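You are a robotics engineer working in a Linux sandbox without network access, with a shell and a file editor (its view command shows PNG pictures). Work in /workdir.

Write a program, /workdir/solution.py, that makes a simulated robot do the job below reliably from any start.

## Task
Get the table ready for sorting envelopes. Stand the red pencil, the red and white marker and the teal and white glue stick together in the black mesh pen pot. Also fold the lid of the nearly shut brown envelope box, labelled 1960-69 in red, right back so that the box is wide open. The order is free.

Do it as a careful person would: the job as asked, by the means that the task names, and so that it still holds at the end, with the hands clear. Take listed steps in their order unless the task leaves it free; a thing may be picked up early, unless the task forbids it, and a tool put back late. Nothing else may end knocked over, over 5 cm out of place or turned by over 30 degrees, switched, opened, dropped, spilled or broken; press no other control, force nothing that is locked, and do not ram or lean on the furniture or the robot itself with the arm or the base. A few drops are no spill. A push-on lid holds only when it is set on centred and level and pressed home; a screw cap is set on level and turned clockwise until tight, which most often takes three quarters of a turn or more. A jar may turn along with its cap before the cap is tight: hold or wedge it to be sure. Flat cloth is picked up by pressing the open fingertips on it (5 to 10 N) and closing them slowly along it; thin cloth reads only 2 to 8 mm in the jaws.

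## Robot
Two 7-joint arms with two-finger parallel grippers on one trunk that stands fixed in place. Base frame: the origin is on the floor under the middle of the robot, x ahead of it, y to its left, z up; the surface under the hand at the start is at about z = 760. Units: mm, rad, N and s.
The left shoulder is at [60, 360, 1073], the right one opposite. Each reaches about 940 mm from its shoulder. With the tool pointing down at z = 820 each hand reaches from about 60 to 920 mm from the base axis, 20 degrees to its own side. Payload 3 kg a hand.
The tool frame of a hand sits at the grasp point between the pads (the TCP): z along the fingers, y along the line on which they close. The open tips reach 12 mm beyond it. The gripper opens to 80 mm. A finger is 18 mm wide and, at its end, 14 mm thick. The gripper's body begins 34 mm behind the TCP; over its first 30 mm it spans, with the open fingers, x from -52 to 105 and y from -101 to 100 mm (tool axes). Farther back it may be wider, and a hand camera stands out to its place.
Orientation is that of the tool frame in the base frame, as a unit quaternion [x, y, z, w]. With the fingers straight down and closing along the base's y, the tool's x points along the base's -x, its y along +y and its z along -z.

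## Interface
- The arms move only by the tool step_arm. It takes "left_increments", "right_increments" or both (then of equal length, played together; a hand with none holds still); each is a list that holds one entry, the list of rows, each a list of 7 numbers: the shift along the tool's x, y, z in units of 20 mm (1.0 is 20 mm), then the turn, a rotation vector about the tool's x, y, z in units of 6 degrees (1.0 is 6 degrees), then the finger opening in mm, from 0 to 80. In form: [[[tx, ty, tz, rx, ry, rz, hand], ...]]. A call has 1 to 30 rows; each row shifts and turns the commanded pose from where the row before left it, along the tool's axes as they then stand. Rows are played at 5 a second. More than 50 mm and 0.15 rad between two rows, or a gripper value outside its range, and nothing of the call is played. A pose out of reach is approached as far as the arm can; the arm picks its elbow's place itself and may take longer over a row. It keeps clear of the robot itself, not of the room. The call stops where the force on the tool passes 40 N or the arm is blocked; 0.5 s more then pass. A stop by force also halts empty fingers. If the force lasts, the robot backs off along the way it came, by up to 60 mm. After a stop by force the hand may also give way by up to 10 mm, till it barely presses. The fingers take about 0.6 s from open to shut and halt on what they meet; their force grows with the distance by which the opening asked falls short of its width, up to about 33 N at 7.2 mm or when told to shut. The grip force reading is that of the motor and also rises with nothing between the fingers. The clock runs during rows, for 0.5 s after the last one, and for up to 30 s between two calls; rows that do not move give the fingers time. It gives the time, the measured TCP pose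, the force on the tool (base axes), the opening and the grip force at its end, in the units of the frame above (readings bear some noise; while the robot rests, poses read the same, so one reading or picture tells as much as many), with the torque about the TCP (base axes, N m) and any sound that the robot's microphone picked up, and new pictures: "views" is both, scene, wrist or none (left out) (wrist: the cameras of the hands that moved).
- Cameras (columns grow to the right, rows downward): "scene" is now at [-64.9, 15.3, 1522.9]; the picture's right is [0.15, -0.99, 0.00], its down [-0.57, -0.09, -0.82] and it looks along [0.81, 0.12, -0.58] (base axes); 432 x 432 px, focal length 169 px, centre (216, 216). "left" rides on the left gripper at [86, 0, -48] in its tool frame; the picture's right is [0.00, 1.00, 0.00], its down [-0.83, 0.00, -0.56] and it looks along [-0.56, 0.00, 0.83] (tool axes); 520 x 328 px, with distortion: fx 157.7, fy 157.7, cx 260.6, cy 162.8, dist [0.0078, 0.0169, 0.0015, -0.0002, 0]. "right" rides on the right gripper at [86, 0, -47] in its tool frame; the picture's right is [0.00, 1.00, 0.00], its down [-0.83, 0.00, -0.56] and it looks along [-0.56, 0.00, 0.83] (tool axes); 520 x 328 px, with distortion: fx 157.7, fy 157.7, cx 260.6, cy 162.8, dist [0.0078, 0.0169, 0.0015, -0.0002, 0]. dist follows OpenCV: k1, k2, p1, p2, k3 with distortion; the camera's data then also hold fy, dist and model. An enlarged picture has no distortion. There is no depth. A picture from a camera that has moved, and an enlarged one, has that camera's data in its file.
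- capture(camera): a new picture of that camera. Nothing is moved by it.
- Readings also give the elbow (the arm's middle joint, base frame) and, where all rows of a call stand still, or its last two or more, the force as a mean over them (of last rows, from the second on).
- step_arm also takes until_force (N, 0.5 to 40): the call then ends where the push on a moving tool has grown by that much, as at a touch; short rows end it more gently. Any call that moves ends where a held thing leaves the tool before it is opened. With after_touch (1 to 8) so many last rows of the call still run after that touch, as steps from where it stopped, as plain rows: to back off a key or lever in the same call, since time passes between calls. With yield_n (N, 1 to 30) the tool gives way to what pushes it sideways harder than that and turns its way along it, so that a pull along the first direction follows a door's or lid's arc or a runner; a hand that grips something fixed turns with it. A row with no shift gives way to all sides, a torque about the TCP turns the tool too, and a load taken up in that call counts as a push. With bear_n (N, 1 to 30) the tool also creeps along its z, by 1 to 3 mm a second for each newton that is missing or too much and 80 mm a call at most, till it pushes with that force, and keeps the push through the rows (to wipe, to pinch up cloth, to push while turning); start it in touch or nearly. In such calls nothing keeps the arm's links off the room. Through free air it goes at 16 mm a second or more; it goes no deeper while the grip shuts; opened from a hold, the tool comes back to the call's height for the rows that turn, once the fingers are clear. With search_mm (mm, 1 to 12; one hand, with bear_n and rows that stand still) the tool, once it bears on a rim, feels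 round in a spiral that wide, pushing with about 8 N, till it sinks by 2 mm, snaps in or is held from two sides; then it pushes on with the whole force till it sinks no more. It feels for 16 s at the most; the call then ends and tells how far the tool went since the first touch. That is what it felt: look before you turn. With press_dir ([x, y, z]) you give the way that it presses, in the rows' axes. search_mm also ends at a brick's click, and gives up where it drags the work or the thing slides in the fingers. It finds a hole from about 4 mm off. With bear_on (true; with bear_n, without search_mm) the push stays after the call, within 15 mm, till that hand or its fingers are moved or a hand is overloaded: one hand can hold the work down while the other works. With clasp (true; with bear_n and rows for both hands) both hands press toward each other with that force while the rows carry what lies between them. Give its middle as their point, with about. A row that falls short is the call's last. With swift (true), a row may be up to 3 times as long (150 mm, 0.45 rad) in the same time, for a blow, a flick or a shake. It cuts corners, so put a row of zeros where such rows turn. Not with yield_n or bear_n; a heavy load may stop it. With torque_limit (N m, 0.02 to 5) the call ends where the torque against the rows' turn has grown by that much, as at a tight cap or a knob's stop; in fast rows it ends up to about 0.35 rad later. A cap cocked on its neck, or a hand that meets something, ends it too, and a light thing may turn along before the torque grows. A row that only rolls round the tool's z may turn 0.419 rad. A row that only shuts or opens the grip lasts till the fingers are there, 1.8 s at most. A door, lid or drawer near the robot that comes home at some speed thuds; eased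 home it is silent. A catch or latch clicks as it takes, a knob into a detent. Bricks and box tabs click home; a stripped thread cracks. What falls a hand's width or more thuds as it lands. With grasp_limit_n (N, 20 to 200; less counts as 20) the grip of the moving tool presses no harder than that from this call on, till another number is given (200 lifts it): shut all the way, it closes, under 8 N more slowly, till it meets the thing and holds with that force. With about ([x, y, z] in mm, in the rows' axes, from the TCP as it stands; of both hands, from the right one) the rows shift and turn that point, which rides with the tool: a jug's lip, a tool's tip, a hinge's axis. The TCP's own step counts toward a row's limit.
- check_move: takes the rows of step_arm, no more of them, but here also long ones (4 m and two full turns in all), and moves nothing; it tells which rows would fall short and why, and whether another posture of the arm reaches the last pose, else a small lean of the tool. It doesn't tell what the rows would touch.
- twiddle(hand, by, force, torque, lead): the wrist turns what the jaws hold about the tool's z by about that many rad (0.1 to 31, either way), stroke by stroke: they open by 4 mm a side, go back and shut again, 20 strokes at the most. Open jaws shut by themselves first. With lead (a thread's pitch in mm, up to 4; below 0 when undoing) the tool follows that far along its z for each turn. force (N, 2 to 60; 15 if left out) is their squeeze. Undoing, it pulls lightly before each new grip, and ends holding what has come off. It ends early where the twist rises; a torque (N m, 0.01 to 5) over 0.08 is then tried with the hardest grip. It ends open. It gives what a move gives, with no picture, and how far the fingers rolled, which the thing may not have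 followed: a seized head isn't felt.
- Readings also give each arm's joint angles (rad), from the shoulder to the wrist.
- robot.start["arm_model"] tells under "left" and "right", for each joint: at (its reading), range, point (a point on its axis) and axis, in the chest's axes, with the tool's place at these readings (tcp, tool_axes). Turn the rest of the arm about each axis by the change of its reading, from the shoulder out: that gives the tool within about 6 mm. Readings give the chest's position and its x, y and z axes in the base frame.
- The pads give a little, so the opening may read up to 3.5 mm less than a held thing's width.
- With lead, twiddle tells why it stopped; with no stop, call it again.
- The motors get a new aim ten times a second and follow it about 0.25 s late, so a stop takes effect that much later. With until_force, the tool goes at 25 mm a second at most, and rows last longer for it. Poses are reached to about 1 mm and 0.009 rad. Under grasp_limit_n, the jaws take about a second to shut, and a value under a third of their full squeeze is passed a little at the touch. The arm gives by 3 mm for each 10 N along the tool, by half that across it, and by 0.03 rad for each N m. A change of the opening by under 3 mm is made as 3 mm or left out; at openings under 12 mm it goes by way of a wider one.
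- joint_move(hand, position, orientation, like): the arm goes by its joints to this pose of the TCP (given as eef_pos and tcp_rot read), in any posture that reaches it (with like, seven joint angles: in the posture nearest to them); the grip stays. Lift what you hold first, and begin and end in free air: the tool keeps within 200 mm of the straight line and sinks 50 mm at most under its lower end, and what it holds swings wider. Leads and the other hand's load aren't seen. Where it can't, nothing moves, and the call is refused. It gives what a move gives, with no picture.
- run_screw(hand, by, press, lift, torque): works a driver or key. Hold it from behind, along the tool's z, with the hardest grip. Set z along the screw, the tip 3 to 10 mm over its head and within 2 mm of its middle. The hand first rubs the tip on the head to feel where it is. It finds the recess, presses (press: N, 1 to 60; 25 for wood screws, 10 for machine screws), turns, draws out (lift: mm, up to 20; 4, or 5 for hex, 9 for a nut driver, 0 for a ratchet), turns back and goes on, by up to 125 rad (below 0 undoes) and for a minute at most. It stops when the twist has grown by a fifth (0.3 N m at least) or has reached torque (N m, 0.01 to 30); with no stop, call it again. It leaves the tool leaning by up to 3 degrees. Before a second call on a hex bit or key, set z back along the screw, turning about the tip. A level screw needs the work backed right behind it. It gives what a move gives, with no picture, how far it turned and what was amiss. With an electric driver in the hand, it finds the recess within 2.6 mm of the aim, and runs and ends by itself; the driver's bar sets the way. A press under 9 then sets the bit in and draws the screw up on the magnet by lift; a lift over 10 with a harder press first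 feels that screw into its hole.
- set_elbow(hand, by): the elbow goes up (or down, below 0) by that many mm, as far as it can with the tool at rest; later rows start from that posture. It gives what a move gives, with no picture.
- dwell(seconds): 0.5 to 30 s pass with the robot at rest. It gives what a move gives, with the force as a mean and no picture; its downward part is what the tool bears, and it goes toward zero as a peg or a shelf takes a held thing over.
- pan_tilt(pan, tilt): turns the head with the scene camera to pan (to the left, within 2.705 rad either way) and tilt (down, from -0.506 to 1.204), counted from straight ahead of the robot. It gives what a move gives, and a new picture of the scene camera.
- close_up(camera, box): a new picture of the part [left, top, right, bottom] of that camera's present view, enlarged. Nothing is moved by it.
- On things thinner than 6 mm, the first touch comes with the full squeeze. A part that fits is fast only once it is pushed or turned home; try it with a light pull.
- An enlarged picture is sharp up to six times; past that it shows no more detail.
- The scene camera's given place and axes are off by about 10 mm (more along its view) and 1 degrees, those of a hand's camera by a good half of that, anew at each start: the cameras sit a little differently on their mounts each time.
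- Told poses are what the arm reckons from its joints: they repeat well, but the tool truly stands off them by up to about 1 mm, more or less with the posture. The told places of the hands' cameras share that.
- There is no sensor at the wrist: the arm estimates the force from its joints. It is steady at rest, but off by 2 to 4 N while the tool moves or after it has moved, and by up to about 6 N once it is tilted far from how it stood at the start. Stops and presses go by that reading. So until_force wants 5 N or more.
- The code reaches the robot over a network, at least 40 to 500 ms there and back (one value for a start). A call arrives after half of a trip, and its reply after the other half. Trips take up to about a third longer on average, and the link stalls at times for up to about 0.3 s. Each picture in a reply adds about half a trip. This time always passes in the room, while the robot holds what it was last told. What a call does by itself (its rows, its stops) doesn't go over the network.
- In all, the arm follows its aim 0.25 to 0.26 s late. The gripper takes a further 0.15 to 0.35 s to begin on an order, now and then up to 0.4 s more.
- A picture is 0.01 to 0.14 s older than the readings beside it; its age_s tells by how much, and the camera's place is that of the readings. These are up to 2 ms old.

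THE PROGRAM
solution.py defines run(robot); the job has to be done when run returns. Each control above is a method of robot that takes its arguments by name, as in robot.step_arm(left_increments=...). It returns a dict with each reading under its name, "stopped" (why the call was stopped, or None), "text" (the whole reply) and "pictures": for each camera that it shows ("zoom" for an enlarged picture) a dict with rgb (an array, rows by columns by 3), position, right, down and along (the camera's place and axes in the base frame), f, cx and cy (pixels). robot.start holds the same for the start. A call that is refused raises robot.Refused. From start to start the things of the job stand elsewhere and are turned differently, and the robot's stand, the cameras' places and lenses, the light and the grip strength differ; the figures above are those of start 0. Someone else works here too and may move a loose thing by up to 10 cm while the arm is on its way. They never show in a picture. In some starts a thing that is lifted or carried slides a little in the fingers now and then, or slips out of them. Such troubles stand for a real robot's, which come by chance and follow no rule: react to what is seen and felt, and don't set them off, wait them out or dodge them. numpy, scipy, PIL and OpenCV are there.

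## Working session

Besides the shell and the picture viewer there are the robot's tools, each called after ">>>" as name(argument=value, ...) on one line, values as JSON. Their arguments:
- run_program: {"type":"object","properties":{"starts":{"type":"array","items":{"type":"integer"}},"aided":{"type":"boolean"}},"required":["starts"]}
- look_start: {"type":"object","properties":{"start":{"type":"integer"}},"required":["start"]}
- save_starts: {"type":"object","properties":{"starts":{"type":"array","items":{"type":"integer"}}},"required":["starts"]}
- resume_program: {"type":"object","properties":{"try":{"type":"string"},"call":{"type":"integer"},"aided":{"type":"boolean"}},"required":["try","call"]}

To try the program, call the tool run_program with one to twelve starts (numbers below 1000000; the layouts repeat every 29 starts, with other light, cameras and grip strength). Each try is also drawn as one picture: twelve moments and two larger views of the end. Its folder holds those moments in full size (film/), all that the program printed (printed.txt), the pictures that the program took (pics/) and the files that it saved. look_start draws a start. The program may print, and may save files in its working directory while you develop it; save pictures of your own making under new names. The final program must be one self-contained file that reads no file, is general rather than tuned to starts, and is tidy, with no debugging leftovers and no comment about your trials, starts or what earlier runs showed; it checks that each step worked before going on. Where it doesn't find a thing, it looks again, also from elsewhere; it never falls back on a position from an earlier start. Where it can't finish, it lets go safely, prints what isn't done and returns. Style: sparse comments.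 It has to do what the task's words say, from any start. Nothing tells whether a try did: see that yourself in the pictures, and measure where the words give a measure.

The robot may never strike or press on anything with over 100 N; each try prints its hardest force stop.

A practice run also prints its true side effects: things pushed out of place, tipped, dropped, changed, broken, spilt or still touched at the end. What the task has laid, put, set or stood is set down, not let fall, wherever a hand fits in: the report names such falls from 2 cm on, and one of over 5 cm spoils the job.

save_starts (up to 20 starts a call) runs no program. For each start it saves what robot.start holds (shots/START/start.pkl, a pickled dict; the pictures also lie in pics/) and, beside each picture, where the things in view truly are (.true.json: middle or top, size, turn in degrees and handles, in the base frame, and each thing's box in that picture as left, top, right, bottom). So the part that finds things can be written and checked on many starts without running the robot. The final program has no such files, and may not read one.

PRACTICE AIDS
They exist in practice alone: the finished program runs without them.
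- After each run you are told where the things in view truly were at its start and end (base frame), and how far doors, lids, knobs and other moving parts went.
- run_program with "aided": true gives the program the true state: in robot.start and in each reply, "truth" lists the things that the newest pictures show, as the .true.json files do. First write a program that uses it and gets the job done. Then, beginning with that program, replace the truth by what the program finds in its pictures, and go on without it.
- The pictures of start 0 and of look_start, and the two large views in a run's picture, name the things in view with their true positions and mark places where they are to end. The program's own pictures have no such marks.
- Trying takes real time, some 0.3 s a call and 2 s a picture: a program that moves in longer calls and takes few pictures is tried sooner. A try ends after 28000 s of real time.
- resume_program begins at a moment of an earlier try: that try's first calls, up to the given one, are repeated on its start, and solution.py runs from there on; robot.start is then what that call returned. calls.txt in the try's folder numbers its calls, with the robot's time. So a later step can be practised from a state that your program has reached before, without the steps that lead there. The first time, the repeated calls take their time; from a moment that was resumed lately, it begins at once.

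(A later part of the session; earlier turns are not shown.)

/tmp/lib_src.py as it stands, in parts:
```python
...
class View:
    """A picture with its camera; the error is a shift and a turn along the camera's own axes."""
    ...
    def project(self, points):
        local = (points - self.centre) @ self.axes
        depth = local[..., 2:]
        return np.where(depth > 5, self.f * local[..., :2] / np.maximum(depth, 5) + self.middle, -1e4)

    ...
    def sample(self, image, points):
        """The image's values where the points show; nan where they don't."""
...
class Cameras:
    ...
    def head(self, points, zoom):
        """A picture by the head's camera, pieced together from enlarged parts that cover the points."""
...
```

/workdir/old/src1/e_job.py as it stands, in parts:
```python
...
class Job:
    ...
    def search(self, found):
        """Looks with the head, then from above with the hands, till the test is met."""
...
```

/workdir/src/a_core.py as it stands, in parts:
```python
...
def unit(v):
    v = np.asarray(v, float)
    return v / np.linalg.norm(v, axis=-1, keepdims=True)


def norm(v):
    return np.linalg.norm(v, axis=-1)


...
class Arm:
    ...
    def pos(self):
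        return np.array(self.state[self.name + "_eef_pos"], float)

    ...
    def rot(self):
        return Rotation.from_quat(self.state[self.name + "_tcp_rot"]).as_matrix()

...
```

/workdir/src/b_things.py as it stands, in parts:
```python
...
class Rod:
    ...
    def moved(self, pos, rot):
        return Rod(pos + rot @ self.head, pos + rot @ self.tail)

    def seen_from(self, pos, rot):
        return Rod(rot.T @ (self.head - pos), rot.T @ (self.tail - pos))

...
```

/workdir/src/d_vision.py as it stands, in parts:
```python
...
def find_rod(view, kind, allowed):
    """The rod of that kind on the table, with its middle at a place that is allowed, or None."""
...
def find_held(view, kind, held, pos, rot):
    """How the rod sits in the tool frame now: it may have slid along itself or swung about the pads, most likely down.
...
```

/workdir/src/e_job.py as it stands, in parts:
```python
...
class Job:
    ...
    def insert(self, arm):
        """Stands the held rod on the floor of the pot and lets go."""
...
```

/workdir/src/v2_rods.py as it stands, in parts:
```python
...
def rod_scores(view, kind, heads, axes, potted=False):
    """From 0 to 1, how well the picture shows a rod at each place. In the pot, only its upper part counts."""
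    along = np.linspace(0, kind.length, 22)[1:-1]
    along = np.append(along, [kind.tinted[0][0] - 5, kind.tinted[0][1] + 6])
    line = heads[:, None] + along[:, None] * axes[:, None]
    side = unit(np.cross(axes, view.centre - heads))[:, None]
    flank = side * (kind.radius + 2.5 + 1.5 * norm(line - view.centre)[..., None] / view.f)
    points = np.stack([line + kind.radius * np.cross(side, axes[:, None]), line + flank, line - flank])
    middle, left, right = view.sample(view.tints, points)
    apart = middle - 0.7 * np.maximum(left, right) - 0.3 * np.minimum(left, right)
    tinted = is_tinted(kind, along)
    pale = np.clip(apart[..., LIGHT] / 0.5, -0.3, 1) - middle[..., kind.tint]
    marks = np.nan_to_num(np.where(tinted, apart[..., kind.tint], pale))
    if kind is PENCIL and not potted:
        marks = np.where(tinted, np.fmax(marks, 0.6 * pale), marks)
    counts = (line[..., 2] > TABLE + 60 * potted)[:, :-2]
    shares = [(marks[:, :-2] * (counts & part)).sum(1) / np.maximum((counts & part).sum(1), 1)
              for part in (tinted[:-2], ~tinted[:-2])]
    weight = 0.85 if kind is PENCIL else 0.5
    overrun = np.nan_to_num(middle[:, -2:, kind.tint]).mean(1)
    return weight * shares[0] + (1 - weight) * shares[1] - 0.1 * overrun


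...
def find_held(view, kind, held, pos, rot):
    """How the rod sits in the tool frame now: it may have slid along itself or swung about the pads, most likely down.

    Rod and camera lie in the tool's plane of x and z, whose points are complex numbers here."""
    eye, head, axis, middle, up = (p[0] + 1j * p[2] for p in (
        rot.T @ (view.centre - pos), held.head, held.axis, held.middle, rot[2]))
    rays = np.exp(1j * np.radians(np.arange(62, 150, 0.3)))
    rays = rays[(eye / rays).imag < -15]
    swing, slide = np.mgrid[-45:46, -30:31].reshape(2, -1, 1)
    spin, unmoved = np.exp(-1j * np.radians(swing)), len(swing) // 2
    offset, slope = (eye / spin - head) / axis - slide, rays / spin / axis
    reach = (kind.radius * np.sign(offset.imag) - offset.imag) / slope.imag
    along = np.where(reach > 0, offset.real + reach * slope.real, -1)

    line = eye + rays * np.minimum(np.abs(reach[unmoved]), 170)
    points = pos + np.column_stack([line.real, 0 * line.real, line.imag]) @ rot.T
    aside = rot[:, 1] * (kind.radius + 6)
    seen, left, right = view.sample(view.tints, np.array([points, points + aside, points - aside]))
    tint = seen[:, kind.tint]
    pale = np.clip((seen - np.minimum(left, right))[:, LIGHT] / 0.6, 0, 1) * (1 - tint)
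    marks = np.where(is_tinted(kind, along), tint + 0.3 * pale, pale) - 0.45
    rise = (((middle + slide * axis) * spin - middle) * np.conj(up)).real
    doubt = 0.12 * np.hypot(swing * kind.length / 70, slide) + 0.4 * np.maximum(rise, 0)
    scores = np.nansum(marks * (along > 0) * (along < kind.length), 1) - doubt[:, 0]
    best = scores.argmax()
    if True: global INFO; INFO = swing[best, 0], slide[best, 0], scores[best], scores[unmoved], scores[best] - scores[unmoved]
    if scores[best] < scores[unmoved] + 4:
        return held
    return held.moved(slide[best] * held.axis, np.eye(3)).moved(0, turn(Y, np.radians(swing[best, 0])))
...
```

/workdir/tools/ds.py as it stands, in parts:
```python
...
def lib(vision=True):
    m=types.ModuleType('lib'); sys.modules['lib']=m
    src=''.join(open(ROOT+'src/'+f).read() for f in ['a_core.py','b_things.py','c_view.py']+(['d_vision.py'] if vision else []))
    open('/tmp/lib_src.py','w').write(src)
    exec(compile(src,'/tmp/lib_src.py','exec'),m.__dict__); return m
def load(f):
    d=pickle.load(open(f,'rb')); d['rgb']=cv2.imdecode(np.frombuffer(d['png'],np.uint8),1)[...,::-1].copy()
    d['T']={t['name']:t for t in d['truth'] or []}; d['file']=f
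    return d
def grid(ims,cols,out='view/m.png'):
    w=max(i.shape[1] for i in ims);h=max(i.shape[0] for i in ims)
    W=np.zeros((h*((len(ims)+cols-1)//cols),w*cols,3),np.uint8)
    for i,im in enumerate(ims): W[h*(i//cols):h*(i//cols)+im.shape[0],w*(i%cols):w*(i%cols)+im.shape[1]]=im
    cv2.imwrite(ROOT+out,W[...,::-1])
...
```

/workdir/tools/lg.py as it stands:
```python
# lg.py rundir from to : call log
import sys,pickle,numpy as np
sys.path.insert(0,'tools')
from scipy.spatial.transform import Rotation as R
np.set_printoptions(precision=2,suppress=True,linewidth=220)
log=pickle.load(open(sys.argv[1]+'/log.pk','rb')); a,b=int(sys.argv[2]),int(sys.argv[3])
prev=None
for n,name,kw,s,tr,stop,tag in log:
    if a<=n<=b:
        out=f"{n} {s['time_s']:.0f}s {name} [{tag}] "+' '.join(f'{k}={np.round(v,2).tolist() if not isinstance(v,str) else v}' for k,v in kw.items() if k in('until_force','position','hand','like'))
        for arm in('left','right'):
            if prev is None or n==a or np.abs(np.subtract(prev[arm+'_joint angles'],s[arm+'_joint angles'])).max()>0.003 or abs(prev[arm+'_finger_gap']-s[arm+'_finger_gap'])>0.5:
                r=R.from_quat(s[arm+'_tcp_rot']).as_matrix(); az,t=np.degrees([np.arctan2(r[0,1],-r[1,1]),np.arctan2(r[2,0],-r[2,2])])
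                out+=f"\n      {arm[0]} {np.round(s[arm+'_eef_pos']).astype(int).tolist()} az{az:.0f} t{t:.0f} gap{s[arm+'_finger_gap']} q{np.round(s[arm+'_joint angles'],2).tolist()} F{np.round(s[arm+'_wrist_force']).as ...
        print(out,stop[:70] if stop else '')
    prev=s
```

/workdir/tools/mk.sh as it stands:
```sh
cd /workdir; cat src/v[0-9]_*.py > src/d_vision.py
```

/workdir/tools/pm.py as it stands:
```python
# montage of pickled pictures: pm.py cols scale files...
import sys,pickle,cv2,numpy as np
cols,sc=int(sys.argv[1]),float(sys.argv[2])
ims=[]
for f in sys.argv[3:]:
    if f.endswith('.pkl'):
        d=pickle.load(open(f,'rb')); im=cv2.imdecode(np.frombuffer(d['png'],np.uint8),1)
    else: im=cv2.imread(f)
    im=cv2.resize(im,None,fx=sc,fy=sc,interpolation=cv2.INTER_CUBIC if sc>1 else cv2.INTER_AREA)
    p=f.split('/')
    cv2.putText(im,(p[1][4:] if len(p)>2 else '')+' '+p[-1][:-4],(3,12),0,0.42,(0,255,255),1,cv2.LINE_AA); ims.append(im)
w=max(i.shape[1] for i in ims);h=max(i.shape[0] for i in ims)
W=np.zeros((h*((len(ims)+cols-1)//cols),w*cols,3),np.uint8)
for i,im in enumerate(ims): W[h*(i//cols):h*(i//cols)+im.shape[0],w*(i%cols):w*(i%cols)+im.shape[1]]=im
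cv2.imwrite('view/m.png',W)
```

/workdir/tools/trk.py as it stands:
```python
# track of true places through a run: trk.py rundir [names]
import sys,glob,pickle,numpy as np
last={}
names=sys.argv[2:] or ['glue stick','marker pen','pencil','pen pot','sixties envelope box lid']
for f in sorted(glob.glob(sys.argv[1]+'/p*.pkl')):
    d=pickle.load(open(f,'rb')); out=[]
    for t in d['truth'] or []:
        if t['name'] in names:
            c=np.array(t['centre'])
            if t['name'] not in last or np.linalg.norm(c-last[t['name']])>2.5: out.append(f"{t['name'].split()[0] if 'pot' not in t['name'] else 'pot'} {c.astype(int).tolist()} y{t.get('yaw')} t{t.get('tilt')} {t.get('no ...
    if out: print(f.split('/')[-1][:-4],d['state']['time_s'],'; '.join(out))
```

View /workdir/view/m.png

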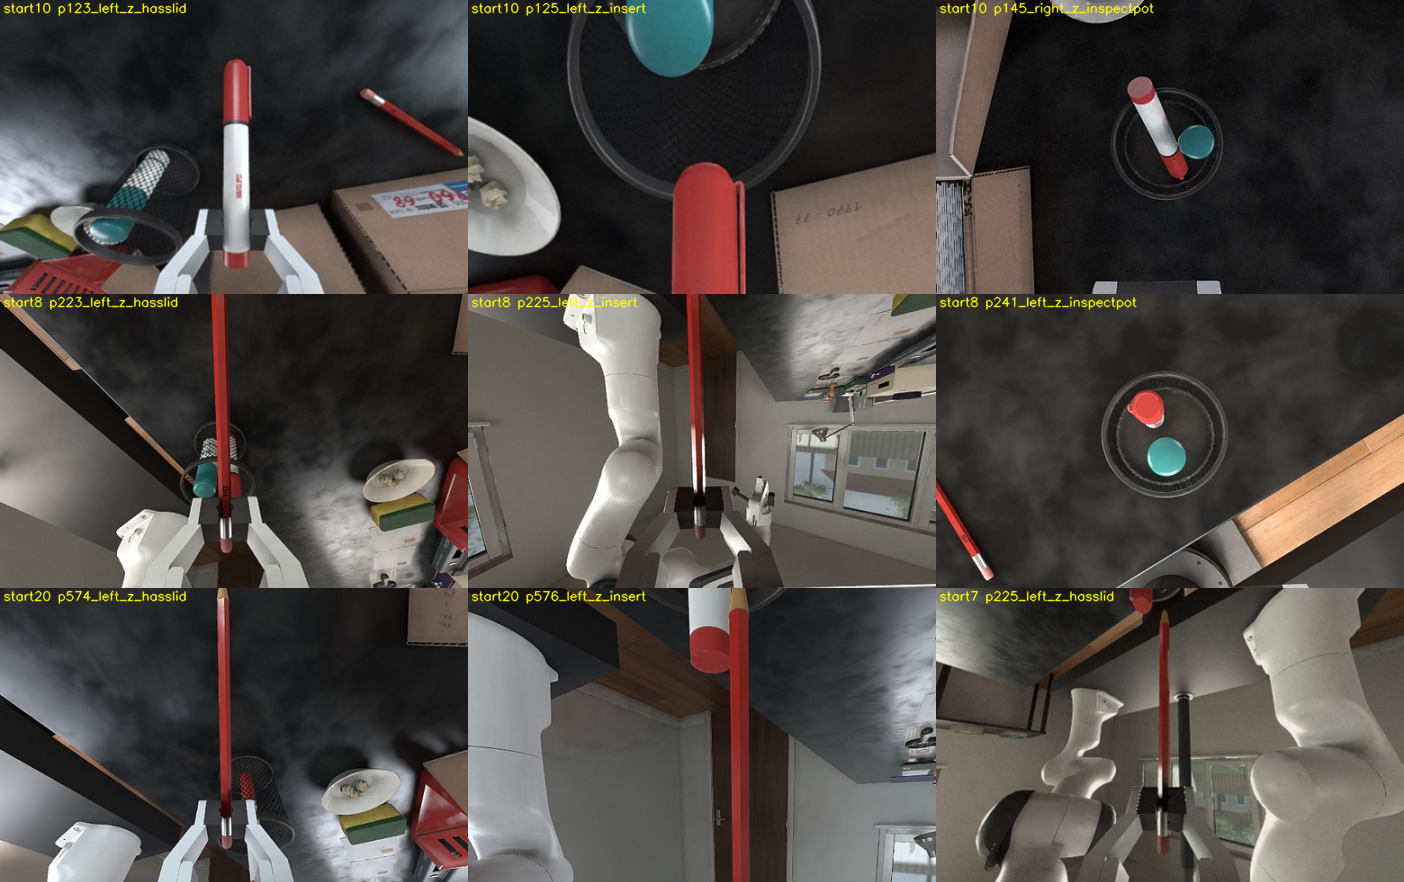

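```bash
cd /workdir && cat tools/theld.py; python - <<'EOF'
import sys; sys.path.insert(0,'tools')
from ds import *
from scipy.spatial.transform import Rotation as R
np.set_printoptions(precision=2,suppress=True,linewidth=200)
L=lib(); 
fs=sorted(glob.glob('runs/015_start10/p1[01]*lookagain*'))+sorted(glob.glob('runs/015_start10/p12*lookagain*')); print(fs)
for f in fs:
    d=load(f); v=L.View(d,d['err'][d['cam']]); c=np.array(d['T']['marker pen']['centre'])
    r=L.find_rod(v,L.MARKER,lambda p,m: L.norm((p-c)[:,:2])<30+m); print(f,r,d['T']['marker pen'])
grid([load(f)['rgb'] for f in fs],2)
EOF
```

```text
import sys,time,re; sys.path.insert(0,'tools')
from ds import *
np.set_printoptions(precision=1,suppress=True,linewidth=200)
L=lib(); L.DEBUG=True; E=pickle.load(open('view/errs.pk','rb'))
K={'glue':(L.GLUE,'glue stick'),'marker':(L.MARKER,'marker pen'),'pencil':(L.PENCIL,'pencil')}
rng=np.random.default_rng(0); res={k:[] for k in K}; ts=[]
def pose(d): return np.array(d['state'][d['cam']+'_eef_pos']),L.Rotation.from_quat(d['state'][d['cam']+'_tcp_rot']).as_matrix()
for r in sys.argv[1:]:
    held=None; n=0
    for f in sorted(glob.glob(f'{r}/p*.pkl'))[:130]:
        if 'z_lookagain' in f: last=f; held=None
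        if 'z_checkhold' not in f: continue
        if held is None:
            k=last.split('-')[-1][:-4]; kind,name=K[k]; d=load(last); L.DEBUG=False
            if name not in d['T']: continue
            c=np.array(d['T'][name]['centre']); rod=L.find_rod(L.View(d,E[r,d['cam']]),kind,lambda p,m:(np.abs(p-c)[:,:2]<30+m).all(1)); L.DEBUG=True
            if rod is None: continue
            held=rod.seen_from(*pose(d)); held.head[1]=held.tail[1]=0
        d=load(f); v=L.View(d,E[r,d['cam']]); pos,rot=pose(d)
        if d['state'][d['cam']+'_eef_pos'][2]>(900 if k=='glue' else 830): continue
        if d['state'][d['cam']+'_finger_gap']<2 or name not in d['T']: continue
        tc=rot.T@(np.array(d['T'][name]['centre'])-pos)
        for wrong in (0,1,2):
            prior=[held,held.moved(-15*L.unit(held.middle),np.eye(3)),held.moved(0,L.turn(L.Y,.25))][wrong]
            t0=time.time(); h=L.find_held(v,kind,prior,pos,rot); ts.append(time.time()-t0)
            e=h.apart(held); ce=np.linalg.norm((h.middle-tc)[[0,2]]); res[k].append([wrong,e,ce,L.INFO[-1]])
            if (e>0.1 and not wrong) or e>12: print(f[5:],k,wrong,'apart %.1f centre err %.1f (nominal %.1f)'%(e,ce,np.linalg.norm((held.middle-tc)[[0,2]])),np.array(L.INFO))
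for k in K:
    a=np.array(res[k])
    for w in (0,1,2): b=a[a[:,0]==w]; print(k,w,len(b),'median',np.median(b,0),'90%',np.percentile(b,90,0),'min',b.min(0))
print(np.mean(ts),max(ts))
['runs/015_start10/p114_left_z_lookagain-marker.pkl', 'runs/015_start10/p116_left_z_lookagain-marker.pkl', 'runs/015_start10/p118_left_z_lookagain-marker.pkl']
runs/015_start10/p114_left_z_lookagain-marker.pkl Rod(head=array([295.5,  22.9, 769. ]), tail=array([398.43, -64.47, 769.  ])) {'name': 'marker pen', 'centre': [346.0, -19.0, 769.0], 'size': [135.0, 20.0, 18.0], 'yaw': 140.0, 'tilt': 0, 'foot_top_z': [760.0, 778.0]}
runs/015_start10/p116_left_z_lookagain-marker.pkl Rod(head=array([295.75,  22.63, 769.  ]), tail=array([398.62, -64.8 , 769.  ])) {'name': 'marker pen', 'centre': [346.0, -19.0, 769.0], 'size': [135.0, 20.0, 18.0], 'yaw': 140.0, 'tilt': 0, 'foot_top_z': [760.0, 778.0]}
runs/015_start10/p118_left_z_lookagain-marker.pkl Rod(head=array([295.95,  22.91, 769.  ]), tail=array([398.45, -64.94, 769.  ])) {'name': 'marker pen', 'centre': [346.0, -19.0, 769.0], 'size': [135.0, 20.0, 18.0], 'yaw': 140.0, 'tilt': 0, 'foot_top_z': [760.0, 778.0]}
```

View /workdir/view/m.png

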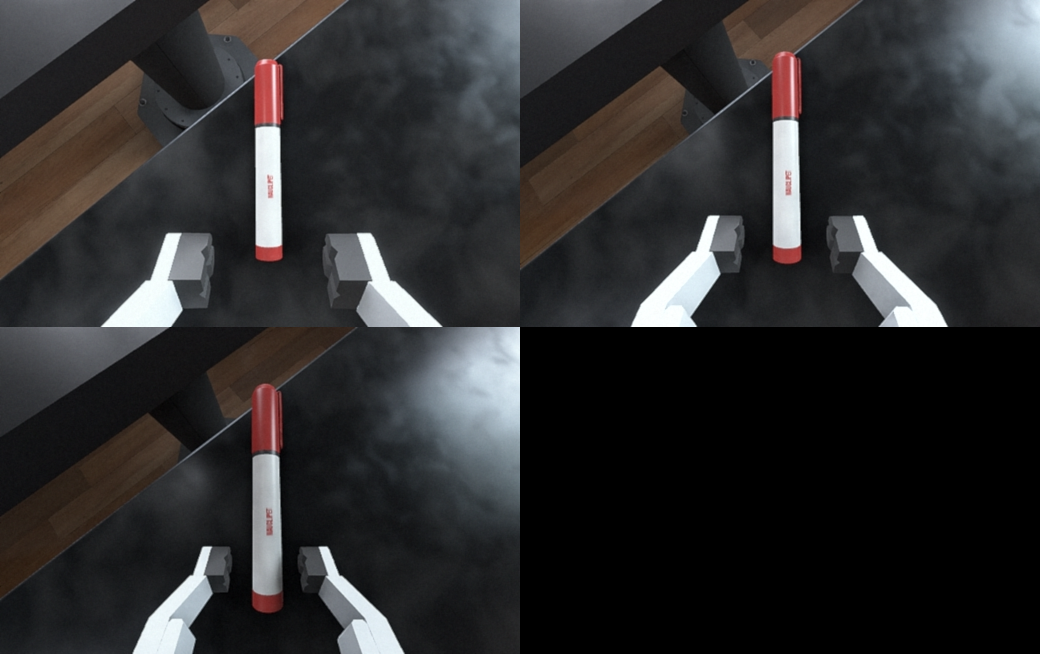

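```bash
cd /workdir && cat > /tmp/t1.py <<'EOF'
import sys; sys.path.insert(0,'tools')
from ds import *
np.set_printoptions(precision=2,suppress=True,linewidth=200)
L=lib()
def pose(d): return np.array(d['state'][d['cam']+'_eef_pos']),L.Rotation.from_quat(d['state'][d['cam']+'_tcp_rot']).as_matrix()
d=load('runs/015_start10/p118_left_z_lookagain-marker.pkl'); v=L.View(d,d['err'][d['cam']]); c=np.array(d['T']['marker pen']['centre'])
r=L.find_rod(v,L.MARKER,lambda p,m: L.norm((p-c)[:,:2])<30+m)
log=pickle.load(open('runs/015_start10/log.pk','rb')); s=log[120][3]
held=r.seen_from(np.array(s['left_eef_pos']),L.Rotation.from_quat(s['left_tcp_rot']).as_matrix()); held.head[1]=held.tail[1]=0
print(held)
d=load('runs/015_start10/p123_left_z_hasslid.pkl'); v=L.View(d,d['err'][d['cam']]); pos,rot=pose(d)
h=L.find_held(v,L.MARKER,held,pos,rot); print(L.INFO,h, 'true centre',rot.T@(np.array(d['T']['marker pen']['centre'])-pos),held.middle)
im=cv2.resize(v.rgb,None,fx=2.5,fy=2.5)
for H,col,dx in((held,(0,255,0),-60),(h,(255,255,0),60)):
    w=H.moved(pos,rot); toward=L.unit(np.cross(np.cross(w.axis,v.centre-w.middle),w.axis))
    for a in (0,46,127,135):
        p=(v.project(w.head+a*w.axis+9*toward)*2.5).astype(int); cv2.line(im,tuple(p),(p[0]+dx,p[1]),col,1)
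t=v.tints; 
grid([im,cv2.resize(np.uint8(np.dstack([t[...,0]*255,t[...,1]*255,t[...,2]*40])),None,fx=2.5,fy=2.5)],1)
EOF
python /tmp/t1.py
```

```text
Rod(head=array([76.72,  0.  , 85.65]), tail=array([-20.62,   0.  ,  -7.89]))
(np.int64(-10), np.int64(-26), np.float64(67.07531978071935), np.float64(62.29958724975586), np.float64(4.775732530963495)) Rod(head=array([ 76.01,   0.  , 118.67]), tail=array([-3.6 ,  0.  ,  9.65])) true centre [30.04  1.79 40.38] [28.05  0.   38.88]
```

View /workdir/view/m.png

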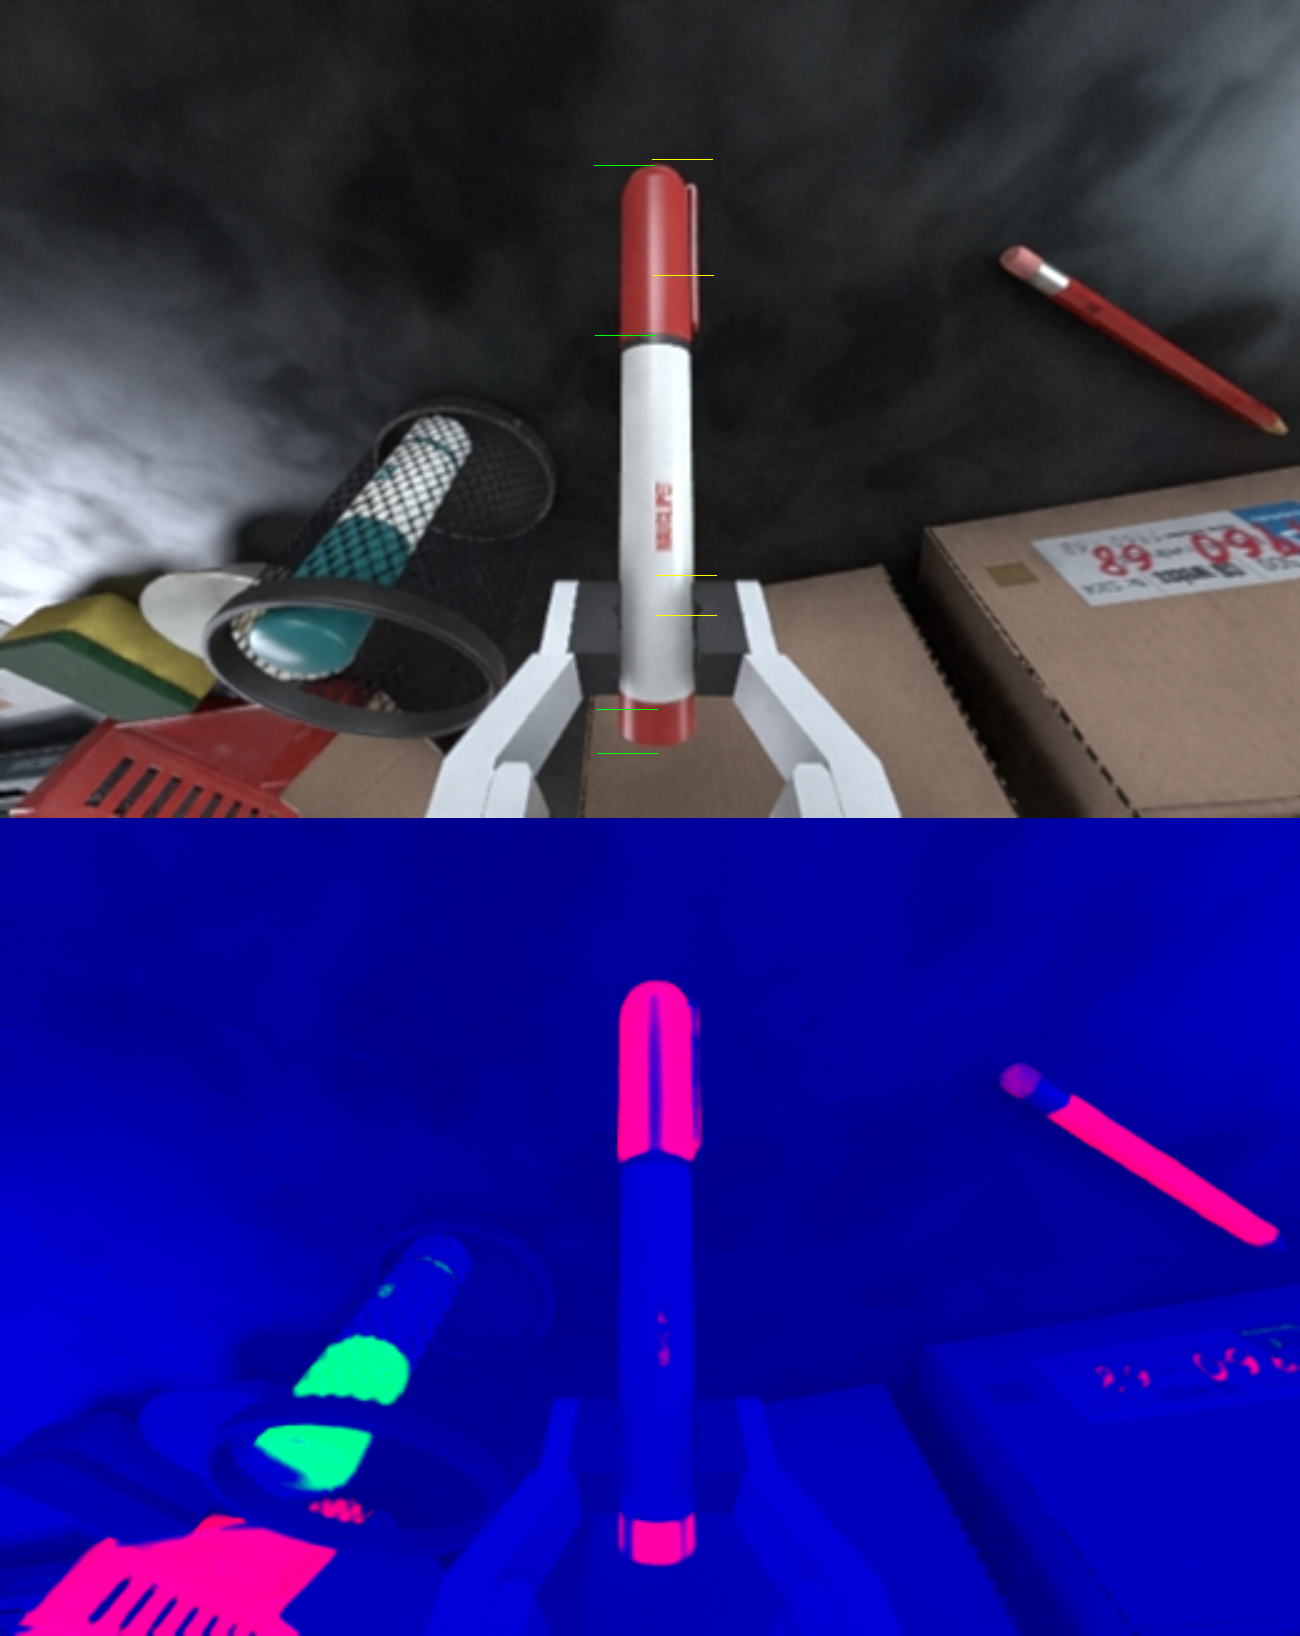

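```bash
cd /workdir && python tools/trk.py runs/015_start9 pencil;  python tools/lg.py runs/015_start9 135 165 | grep -v close_up | cut -c1-150 | grep -v "^      r"; python tools/pm.py 2 1.3 runs/015_start9/p135* runs/015_start9/p14[0-3]* runs/015_start9/p165*; python tools/trk.py runs/015_start2 pencil; python tools/trk.py runs/015_start5 'marker pen'
```

```text
p000_left_ 0.0 pencil [571, 214, 764] y89.0 t0 
p141_left_z_lookagain-pencil 298.6 pencil [647, 208, 764] y89.0 t94 
p156_left_z_locate-pencil 332.6 pencil [651, 342, 764] y90.0 t90 
      l [572, 172, 1063] az90 t34 gap0.0 q[0.4, 0.17, 0.13, 1.88, -0.53, 1.45, -0.87] F[-3, 2, 0]
136 290s step_arm [stand-pencil] 
      l [572, 172, 1063] az90 t34 gap29.9 q[0.4, 0.17, 0.13, 1.88, -0.53, 1.45, -0.87] F[-3, 2, 0] 
137 291s joint_move [stand-pencil] hand=left position=[569.99, 154.76, 1060.0] like=[0.49, 0.26, 0.13, 1.79, -0.64, 1.59, -0.81]
      l [570, 154, 1060] az89 t44 gap29.9 q[0.47, 0.26, 0.15, 1.79, -0.64, 1.6, -0.81] F[-2, 2, -3] 
138 294s step_arm [stand-pencil] 
      l [571, 156, 866] az90 t44 gap29.9 q[0.46, 0.54, 0.13, 1.89, -0.72, 1.29, -0.58] F[-2, -2, -1] 
140 299s step_arm [closeon-pencil] until_force=7
      l [570, 154, 814] az89 t44 gap29.9 q[0.47, 0.65, 0.11, 1.86, -0.75, 1.23, -0.53] F[-2, 1, -1] 
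143 302s step_arm [stand-pencil] 
      l [570, 154, 865] az89 t44 gap29.9 q[0.46, 0.54, 0.13, 1.89, -0.72, 1.29, -0.58] F[-2, 1, -2] 
144 305s step_arm [pushclear-pencil] 
      l [570, 154, 865] az90 t44 gap0.0 q[0.46, 0.55, 0.13, 1.89, -0.72, 1.29, -0.58] F[-2, 1, -1] 
145 307s step_arm [pushclear-pencil] 
      l [570, 153, 1061] az89 t44 gap0.0 q[0.46, 0.26, 0.16, 1.79, -0.65, 1.6, -0.8] F[-2, 1, 0] 
146 310s joint_move [pushclear-pencil] hand=left position=[641.78, 95.96, 1060.0] like=[0.37, 0.14, 0.08, 2.01, -0.26, 0.68, 0.62]
      l [642, 96, 1060] az-180 t-20 gap0.0 q[0.39, 0.14, 0.06, 2.02, -0.26, 0.68, 0.62] F[0, -1, 1] 
147 312s step_arm [pushclear-pencil] 
      l [642, 96, 822] az180 t-20 gap0.0 q[0.48, 0.58, -0.09, 2.06, -0.48, 0.2, 0.88] F[-1, -1, 1] 
148 315s step_arm [pushclear-pencil] until_force=6.0
      l [641, 96, 780] az180 t-20 gap0.0 q[0.5, 0.68, -0.11, 2.03, -0.49, 0.14, 0.9] F[0, 1, 1] 
149 317s step_arm [pushclear-pencil] until_force=6.0
      l [642, 95, 777] az-180 t-20 gap0.0 q[0.52, 0.69, -0.13, 2.02, -0.5, 0.13, 0.92] F[-2, -1, 2] 
150 324s step_arm [pushclear-pencil] until_force=8
      l [642, 243, 777] az-180 t-20 gap0.0 q[0.24, 0.61, -0.11, 2.2, -0.55, -0.01, 0.71] F[-1, -2, 0] 
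151 325s step_arm [pushclear-pencil] until_force=8
      l [642, 253, 777] az180 t-20 gap0.0 q[0.22, 0.61, -0.1, 2.2, -0.55, -0.02, 0.7] F[-1, -1, 1] 
152 326s step_arm [pushclear-pencil] 
      l [642, 247, 777] az-180 t-20 gap0.0 q[0.23, 0.61, -0.11, 2.2, -0.55, -0.02, 0.7] F[-2, 0, 0] 
153 329s step_arm [pushclear-pencil] 
      l [642, 248, 1060] az-180 t-20 gap0.0 q[-0.08, 0.0, 0.28, 2.21, -0.12, 0.59, 0.29] F[-2, 0, 0] 
154 332s joint_move [locate-pencil] hand=left position=[647.07, 254.57, 1063.25] like=[0.13, 0.16, -0.12, 1.94, 0.69, 1.14, 1.26]
      l [647, 255, 1063] az-90 t34 gap0.0 q[0.1, 0.16, -0.08, 1.95, 0.68, 1.13, 1.26] F[-1, -2, 2] 
155 333s step_arm [locate-pencil] 
      l [647, 254, 1063] az-90 t34 gap0.0 q[0.1, 0.16, -0.08, 1.95, 0.68, 1.13, 1.26] F[0, -2, 1] 
157 338s joint_move [survey] hand=left position=[300.0, 680.0, 1200.0] like=[-0.82, -0.51, -0.09, 2.24, -0.04, 1.4, -0.89]
      l [300, 680, 1200] az180 t-0 gap0.0 q[-0.78, -0.51, -0.12, 2.24, -0.05, 1.41, -0.88] F[-1, 0, 0] 
158 339s step_arm [survey] 
      l [300, 680, 1200] az-180 t0 gap0.0 q[-0.78, -0.51, -0.11, 2.24, -0.06, 1.4, -0.87] F[-2, 0, 1] 
159 340s pan_tilt [survey]  
163 347s joint_move [locate-pencil] hand=left position=[619.63, 293.43, 1063.25] like=[0.17, 0.15, 0.13, 1.92, -0.61, 1.32, -1.04]
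      l [620, 294, 1064] az90 t34 gap0.0 q[0.17, 0.15, 0.12, 1.93, -0.61, 1.31, -1.04] F[-2, 0, -1] 
164 349s step_arm [locate-pencil] 
      l [620, 293, 1063] az90 t34 gap0.0 q[0.18, 0.16, 0.13, 1.92, -0.6, 1.32, -1.04] F[-4, -2, 0] 
p000_left_ 0.0 pencil [582, -168, 764] y-77.0 t0 
p154_right_z_locate-pencil 264.3 pencil [520, -237, 764] y-79.0 t126 
p168_right_z_hasslid 286.8 pencil [442, 61, 785] y-30.0 t126 
p178_right_z_locate-pencil 299.8 pencil [441, 61, 764] y-30.0 t126 
p191_right_z_hasslid 320.6 pencil [389, -24, 946] y-75.0 t109 
p193_right_z_insert 324.6 pencil [409, -144, 964] y-68.0 t91 
p205_left_z_inspectpot 347.4 pencil [397, -147, 849] y11.0 t96 
p000_left_ 0.0 marker [579, -132, 769] y48.0 t0 
p134_left_z_lookagain-marker 224.7 marker [551, -211, 769] y48.0 t0 
p153_right_z_hasslid 250.6 marker [425, -119, 788] y31.0 t1 
p163_right_z_locate-marker 263.9 marker [405, -1, 769] y31.0 t0 
p178_left_z_hasslid 290.7 marker [389, -155, 832] y150.0 t44 
p180_left_z_insert 294.0 marker [371, -274, 941] y74.0 t90 
p192_right_z_inspectpot 318.3 marker [371, -273, 831] y-35.0 t90 
```

View /workdir/view/m.png

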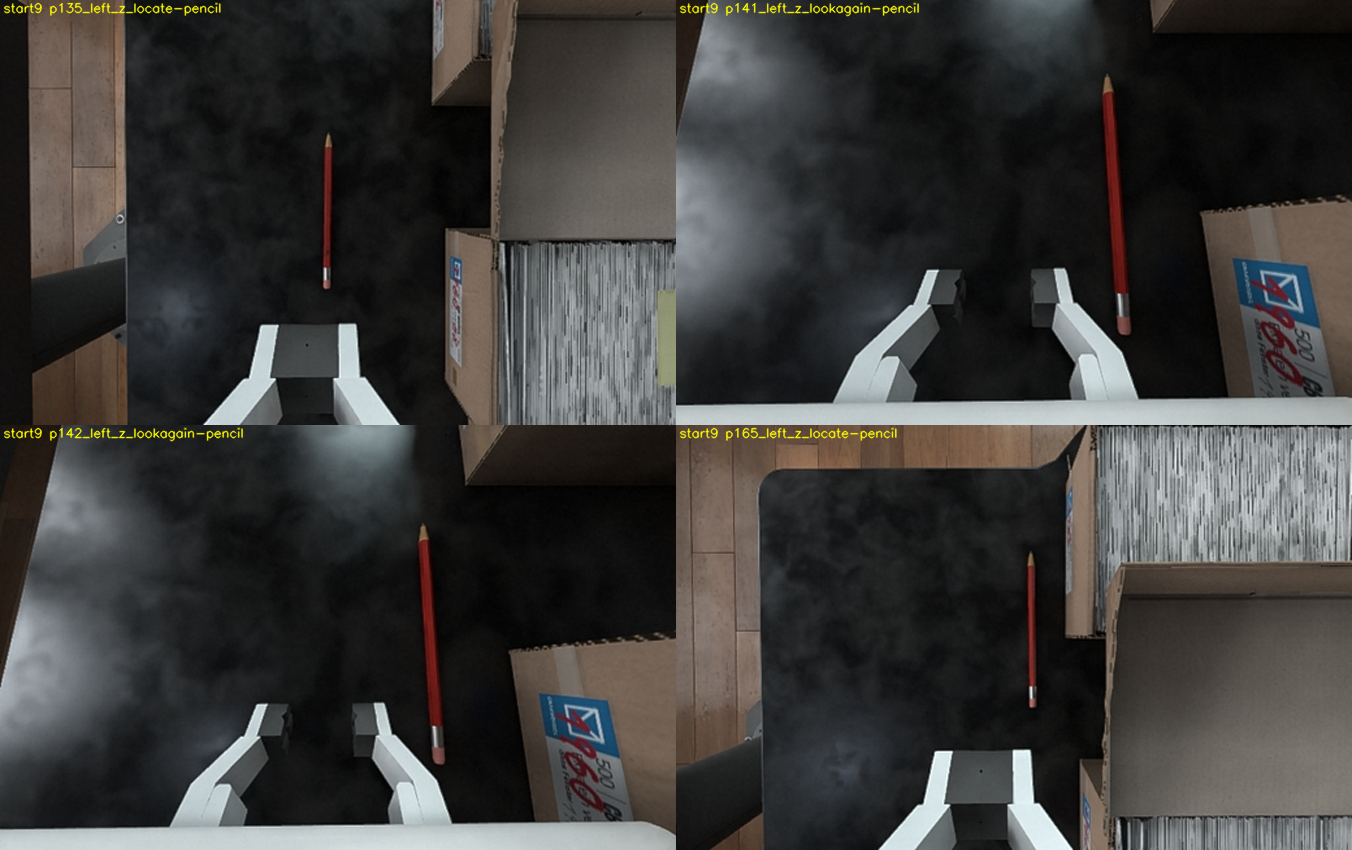

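```bash
cd /workdir && cp -r src old/src2 && python - <<'EOF'
import re
p='src/v2_rods.py'; s=open(p).read()
s=s.replace("""    points = np.stack([line + kind.radius * np.cross(side, axes[:, None]), line + flank, line - flank])
    middle, left, right = view.sample(view.tints, points)
    apart =""","""    near, aslant = line + 0.9 * kind.radius * np.cross(side, axes[:, None]), 0.35 * kind.radius * side
    *middle, left, right = view.sample(view.tints, np.stack([near - aslant, near + aslant, line + flank, line - flank]))
    middle = np.maximum(*middle)
    apart =""")
s=s.replace("""    aside = rot[:, 1] * (kind.radius + 6)
    seen, left, right = view.sample(view.tints, np.array([points, points + aside, points - aside]))
    tint = seen[:, kind.tint]
""","""    aside = np.append(np.linspace(-0.6, 0.6, 5) * kind.radius, [kind.radius + 6, -kind.radius - 6])
    *seen, left, right = view.sample(view.tints, points + np.multiply.outer(aside, rot[:, 1])[:, None])
    seen = np.sort(seen, 0)[3]
    tint = seen[:, kind.tint]
""")
open(p,'w').write(s)
EOF
sh tools/mk.sh
cat > tools/th2.py <<'EOF'
# find_held on the has_slid pictures of new runs
import sys,time,re; sys.path.insert(0,'tools')
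from ds import *
np.set_printoptions(precision=1,suppress=True,linewidth=200)
L=lib()
K={'glue':(L.GLUE,'glue stick'),'marker':(L.MARKER,'marker pen'),'pencil':(L.PENCIL,'pencil')}
def pose(s,c): return np.array(s[c+'_eef_pos']),L.Rotation.from_quat(s[c+'_tcp_rot']).as_matrix()
out=[]
for r in sys.argv[1:]:
    log=pickle.load(open(r+'/log.pk','rb')); held=None
    for f in sorted(glob.glob(f'{r}/p*.pkl')):
        if 'z_lookagain' in f: last=f; held=None
        if 'z_hasslid' not in f: continue
        if held is None:
            k=last.split('-')[-1][:-4]; kind,name=K[k]; d=load(last)
            if name not in d['T']: continue
            c=np.array(d['T'][name]['centre']); rod=L.find_rod(L.View(d,d['err'][d['cam']]),kind,lambda p,m:(np.abs(p-c)[:,:2]<30+m).all(1))
            if rod is None: print('no rod',last); continue
            n=int(re.search(r'/p(\d+)',last)[1])
            while log[n][3][d['cam']+'_gripper_force']<15 and n<len(log)-1: n+=1
            held=rod.seen_from(*pose(log[n][3],d['cam'])); held.head[1]=held.tail[1]=0
        d=load(f); v=L.View(d,d['err'][d['cam']]); pos,rot=pose(d['state'],d['cam'])
        if d['state'][d['cam']+'_finger_gap']<2 or name not in d['T']: continue
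        tc=rot.T@(np.array(d['T'][name]['centre'])-pos)
        h=L.find_held(v,kind,held,pos,rot)
        e=lambda h:np.linalg.norm((h.middle-tc)[[0,2]])
        out.append(L.INFO[-1] if e(held)<3 else 0)
        if h is not held or e(held)>3.5 or L.INFO[-1]>2: print(f[5:],k,'z %.0f err now %.1f nominal %.1f'%(pos[2],e(h),e(held)),np.array(L.INFO))
print(len(out),np.sort(out)[-8:])
EOF
python tools/th2.py runs/014* runs/015*; cat tools/trod.py
```

```text
015_start2/p066_left_z_hasslid.pkl glue z 863 err now 5.6 nominal 5.6 [-2.   0.  35.5 33.7  1.7]
015_start2/p125_left_z_hasslid.pkl marker z 874 err now 4.5 nominal 4.5 [-2.   1.  87.1 83.9  3.3]
015_start20/p450_left_z_hasslid.pkl marker z 873 err now 46.8 nominal 48.9 [15.  21.  75.5 40.8 34.7]
015_start20/p479_left_z_hasslid.pkl pencil z 773 err now 244.1 nominal 210.4 [  8.  -30.   -5.1 -20.2  15.1]
015_start20/p482_left_z_hasslid.pkl pencil z 793 err now 243.3 nominal 209.5 [  8.  -30.   -6.6 -24.5  17.9]
015_start20/p524_left_z_hasslid.pkl pencil z 772 err now 15.2 nominal 15.2 [45.  23.  57.9 57.7  0.2]
015_start20/p527_left_z_hasslid.pkl pencil z 797 err now 16.0 nominal 16.0 [ 0.   0.  64.3 64.3  0. ]
015_start20/p574_left_z_hasslid.pkl pencil z 883 err now 11.8 nominal 12.7 [  5.  -22.  115.9  82.   33.9]
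015_start20/p577_left_z_hasslid.pkl pencil z 1024 err now 13.4 nominal 11.6 [  5.  -23.  113.   80.4  32.6]
015_start20/p580_left_z_hasslid.pkl pencil z 860 err now 10.4 nominal 9.9 [  5.  -17.  114.4  81.4  33. ]
015_start20/p611_left_z_hasslid.pkl pencil z 895 err now 423.8 nominal 423.8 [ 0.   1.  23.3 22.   1.3]
015_start25/p060_left_z_hasslid.pkl glue z 862 err now 2.7 nominal 2.7 [27.  -3.  34.5 30.7  3.8]
015_start3/p072_left_z_hasslid.pkl glue z 864 err now 1.4 nominal 20.4 [ 1.  19.  41.8 15.8 26. ]
015_start4/p164_left_z_hasslid.pkl marker z 873 err now 4.5 nominal 2.0 [-1.   3.  83.  77.5  5.5]
015_start5/p084_right_z_hasslid.pkl glue z 862 err now 15.3 nominal 22.1 [ 3.   7.  23.1 13.2  9.9]
015_start5/p178_left_z_hasslid.pkl marker z 872 err now 2.3 nominal 2.3 [ 1.   3.  93.4 90.7  2.6]
015_start7/p191_right_z_hasslid.pkl marker z 860 err now 0.2 nominal 0.2 [ -1.    1.  106.4 103.7   2.7]
015_start7/p225_left_z_hasslid.pkl pencil z 1069 err now 0.5 nominal 0.5 [ -7.  -21.  101.8  99.    2.8]
015_start8/p069_left_z_hasslid.pkl glue z 864 err now 10.0 nominal 20.5 [-1.  11.  43.8 31.1 12.7]
015_start8/p164_left_z_hasslid.pkl marker z 872 err now 0.5 nominal 0.5 [-2.   1.  91.8 88.3  3.5]
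015_start8/p223_left_z_hasslid.pkl pencil z 928 err now 9.5 nominal 9.5 [  0.    0.  113.3 113.3   0. ]
015_start8/p226_left_z_hasslid.pkl pencil z 1026 err now 10.1 nominal 10.1 [  0.    0.  111.5 111.5   0. ]
015_start8/p229_left_z_hasslid.pkl pencil z 861 err now 9.8 nominal 9.8 [  0.    0.  112.8 112.8   0. ]
015_start9/p063_left_z_hasslid.pkl glue z 864 err now 2.1 nominal 2.1 [ 0.  -3.  25.9 23.8  2.1]
59 [2.  2.1 2.6 2.7 2.8 3.5 3.8 5.5]
import sys,time,re; sys.path.insert(0,'tools')
from ds import *
np.set_printoptions(precision=2,suppress=True,linewidth=200)
L=lib(); E=pickle.load(open('view/errs.pk','rb'))
K={'glue':(L.GLUE,'glue stick'),'marker':(L.MARKER,'marker pen'),'pencil':(L.PENCIL,'pencil')}
def near(c,span): return lambda p,m: (np.abs(p-c)[:,:2]<span+m).all(1)
res={k:[] for k in K}; bad=[]; ts=[]
for r in sys.argv[1:]:
  for k,(kind,name) in K.items():
    last=None;cnt=0
    for f in sorted(glob.glob(f'{r}/p*lookagain-{k}.pkl')):
        d=load(f)
        if name not in d['T']: continue
        cnt+=1
        if cnt>9: break
        t=d['T'][name]; c=np.array(t['centre']); v=L.View(d,E[r,d['cam']]); t0=time.time()
        rod=L.find_rod(v,kind,near(c+[10,-8,0],45)); ts.append(time.time()-t0)
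        if rod is None: print(f,'NONE',c,v.sees(c)); bad.append(f); continue
        e=rod.middle-c; dy=0
        if kind is not L.GLUE: dy=(np.degrees(np.arctan2(-rod.axis[1],-rod.axis[0]))-t['yaw']+180)%360-180
        a=rod.axis if not rod.standing else L.X
        sc=L.rod_scores(v,kind,rod.head[None],rod.axis[None])[0]
        res[k].append([e@a,e@np.cross(L.Z,a),e[2],dy,sc])
        if np.linalg.norm(e)>3.5 or abs(dy)>2.5: print(f,np.array(res[k][-1])); bad.append(f)
for k in K: a=np.array(res[k]); print(k,len(a),'median',np.median(a,0),'rms',a.std(0),'min score',a[:,4].min())
print('time',np.mean(ts),np.max(ts)); open('view/bad.txt','w').write(' '.join(bad))
```

```bash
cd /workdir && python tools/trk.py runs/015_start20 pencil 'marker pen' | tail -32; ls runs/015_start20 | grep -c pkl; ls runs/015_start20/p4[2-8]* | tr '\n' ' ' | sed 's#runs/015_start20/##g'; python tools/pm.py 3 0.9 runs/015_start20/p{450,479,524,574,611}* runs/015_start5/p084* runs/015_start8/p069* runs/015_start3/p072* runs/015_start25/p060* runs/015_start4/p164* runs/015_start2/p066* runs/015_start9/p063*
```

```text
p000_left_ 0.0 marker [394, 18, 769] y72.0 t0 ; pencil [572, -168, 764] y14.0 t0 
p434_left_z_lookagain-marker 621.2 marker [488, 22, 770] y40.0 t126 
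p450_left_z_hasslid 643.6 marker [382, -227, 828] y59.0 t112 
p452_left_z_insert 647.0 marker [474, -303, 941] y0.0 t91 
p463_right_z_inspectpot 668.2 marker [474, -302, 831] y1.0 t90 
p482_left_z_hasslid 696.3 pencil [441, 0, 783] y0.0 t21 
p492_left_z_locate-pencil 710.5 pencil [441, 1, 764] y0.0 t0 
p510_left_z_inspectpot 739.5 pencil [474, -142, 764] y35.0 t36 
p527_left_z_hasslid 761.0 pencil [444, 0, 790] y30.0 t22 
p537_left_z_locate-pencil 775.8 pencil [441, -1, 764] y30.0 t0 
p556_right_z_inspectpot 804.1 pencil [437, -6, 764] y26.0 t36 
p574_left_z_hasslid 835.1 pencil [514, -175, 844] y61.0 t42 
p576_left_z_insert 839.4 pencil [493, -295, 965] y-117.0 t91 
p580_left_z_hasslid 845.0 pencil [439, -5, 816] y60.0 t36 
p593_right_z_inspectpot 866.4 pencil [443, 4, 764] y60.0 t0 
p611_left_z_hasslid 896.8 pencil [510, -168, 844] y59.0 t44 
p613_left_z_insert 900.6 pencil [490, -286, 966] y122.0 t90 
p625_right_z_inspectpot 924.4 pencil [497, -277, 849] y-129.0 t98 
199
p420_scene_z_checklid.pkl p423_right_z_inspectpot.pkl p426_right_z_locate-marker.pkl p432_left_z_lookagain-marker.pkl p434_left_z_lookagain-marker.pkl p435_left_z_lookagain-marker.pkl p441_left_z_lookagain-marker.pkl p443_left_z_lookagain-marker.pkl p445_left_z_lookagain-marker.pkl p450_left_z_hasslid.pkl p452_left_z_insert.pkl p463_right_z_inspectpot.pkl p466_right_z_locate-pencil.pkl p472_left_z_lookagain-pencil.pkl p474_left_z_lookagain-pencil.pkl p476_left_z_lookagain-pencil.pkl p479_left_z_hasslid.pkl p482_left_z_hasslid.pkl 
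```

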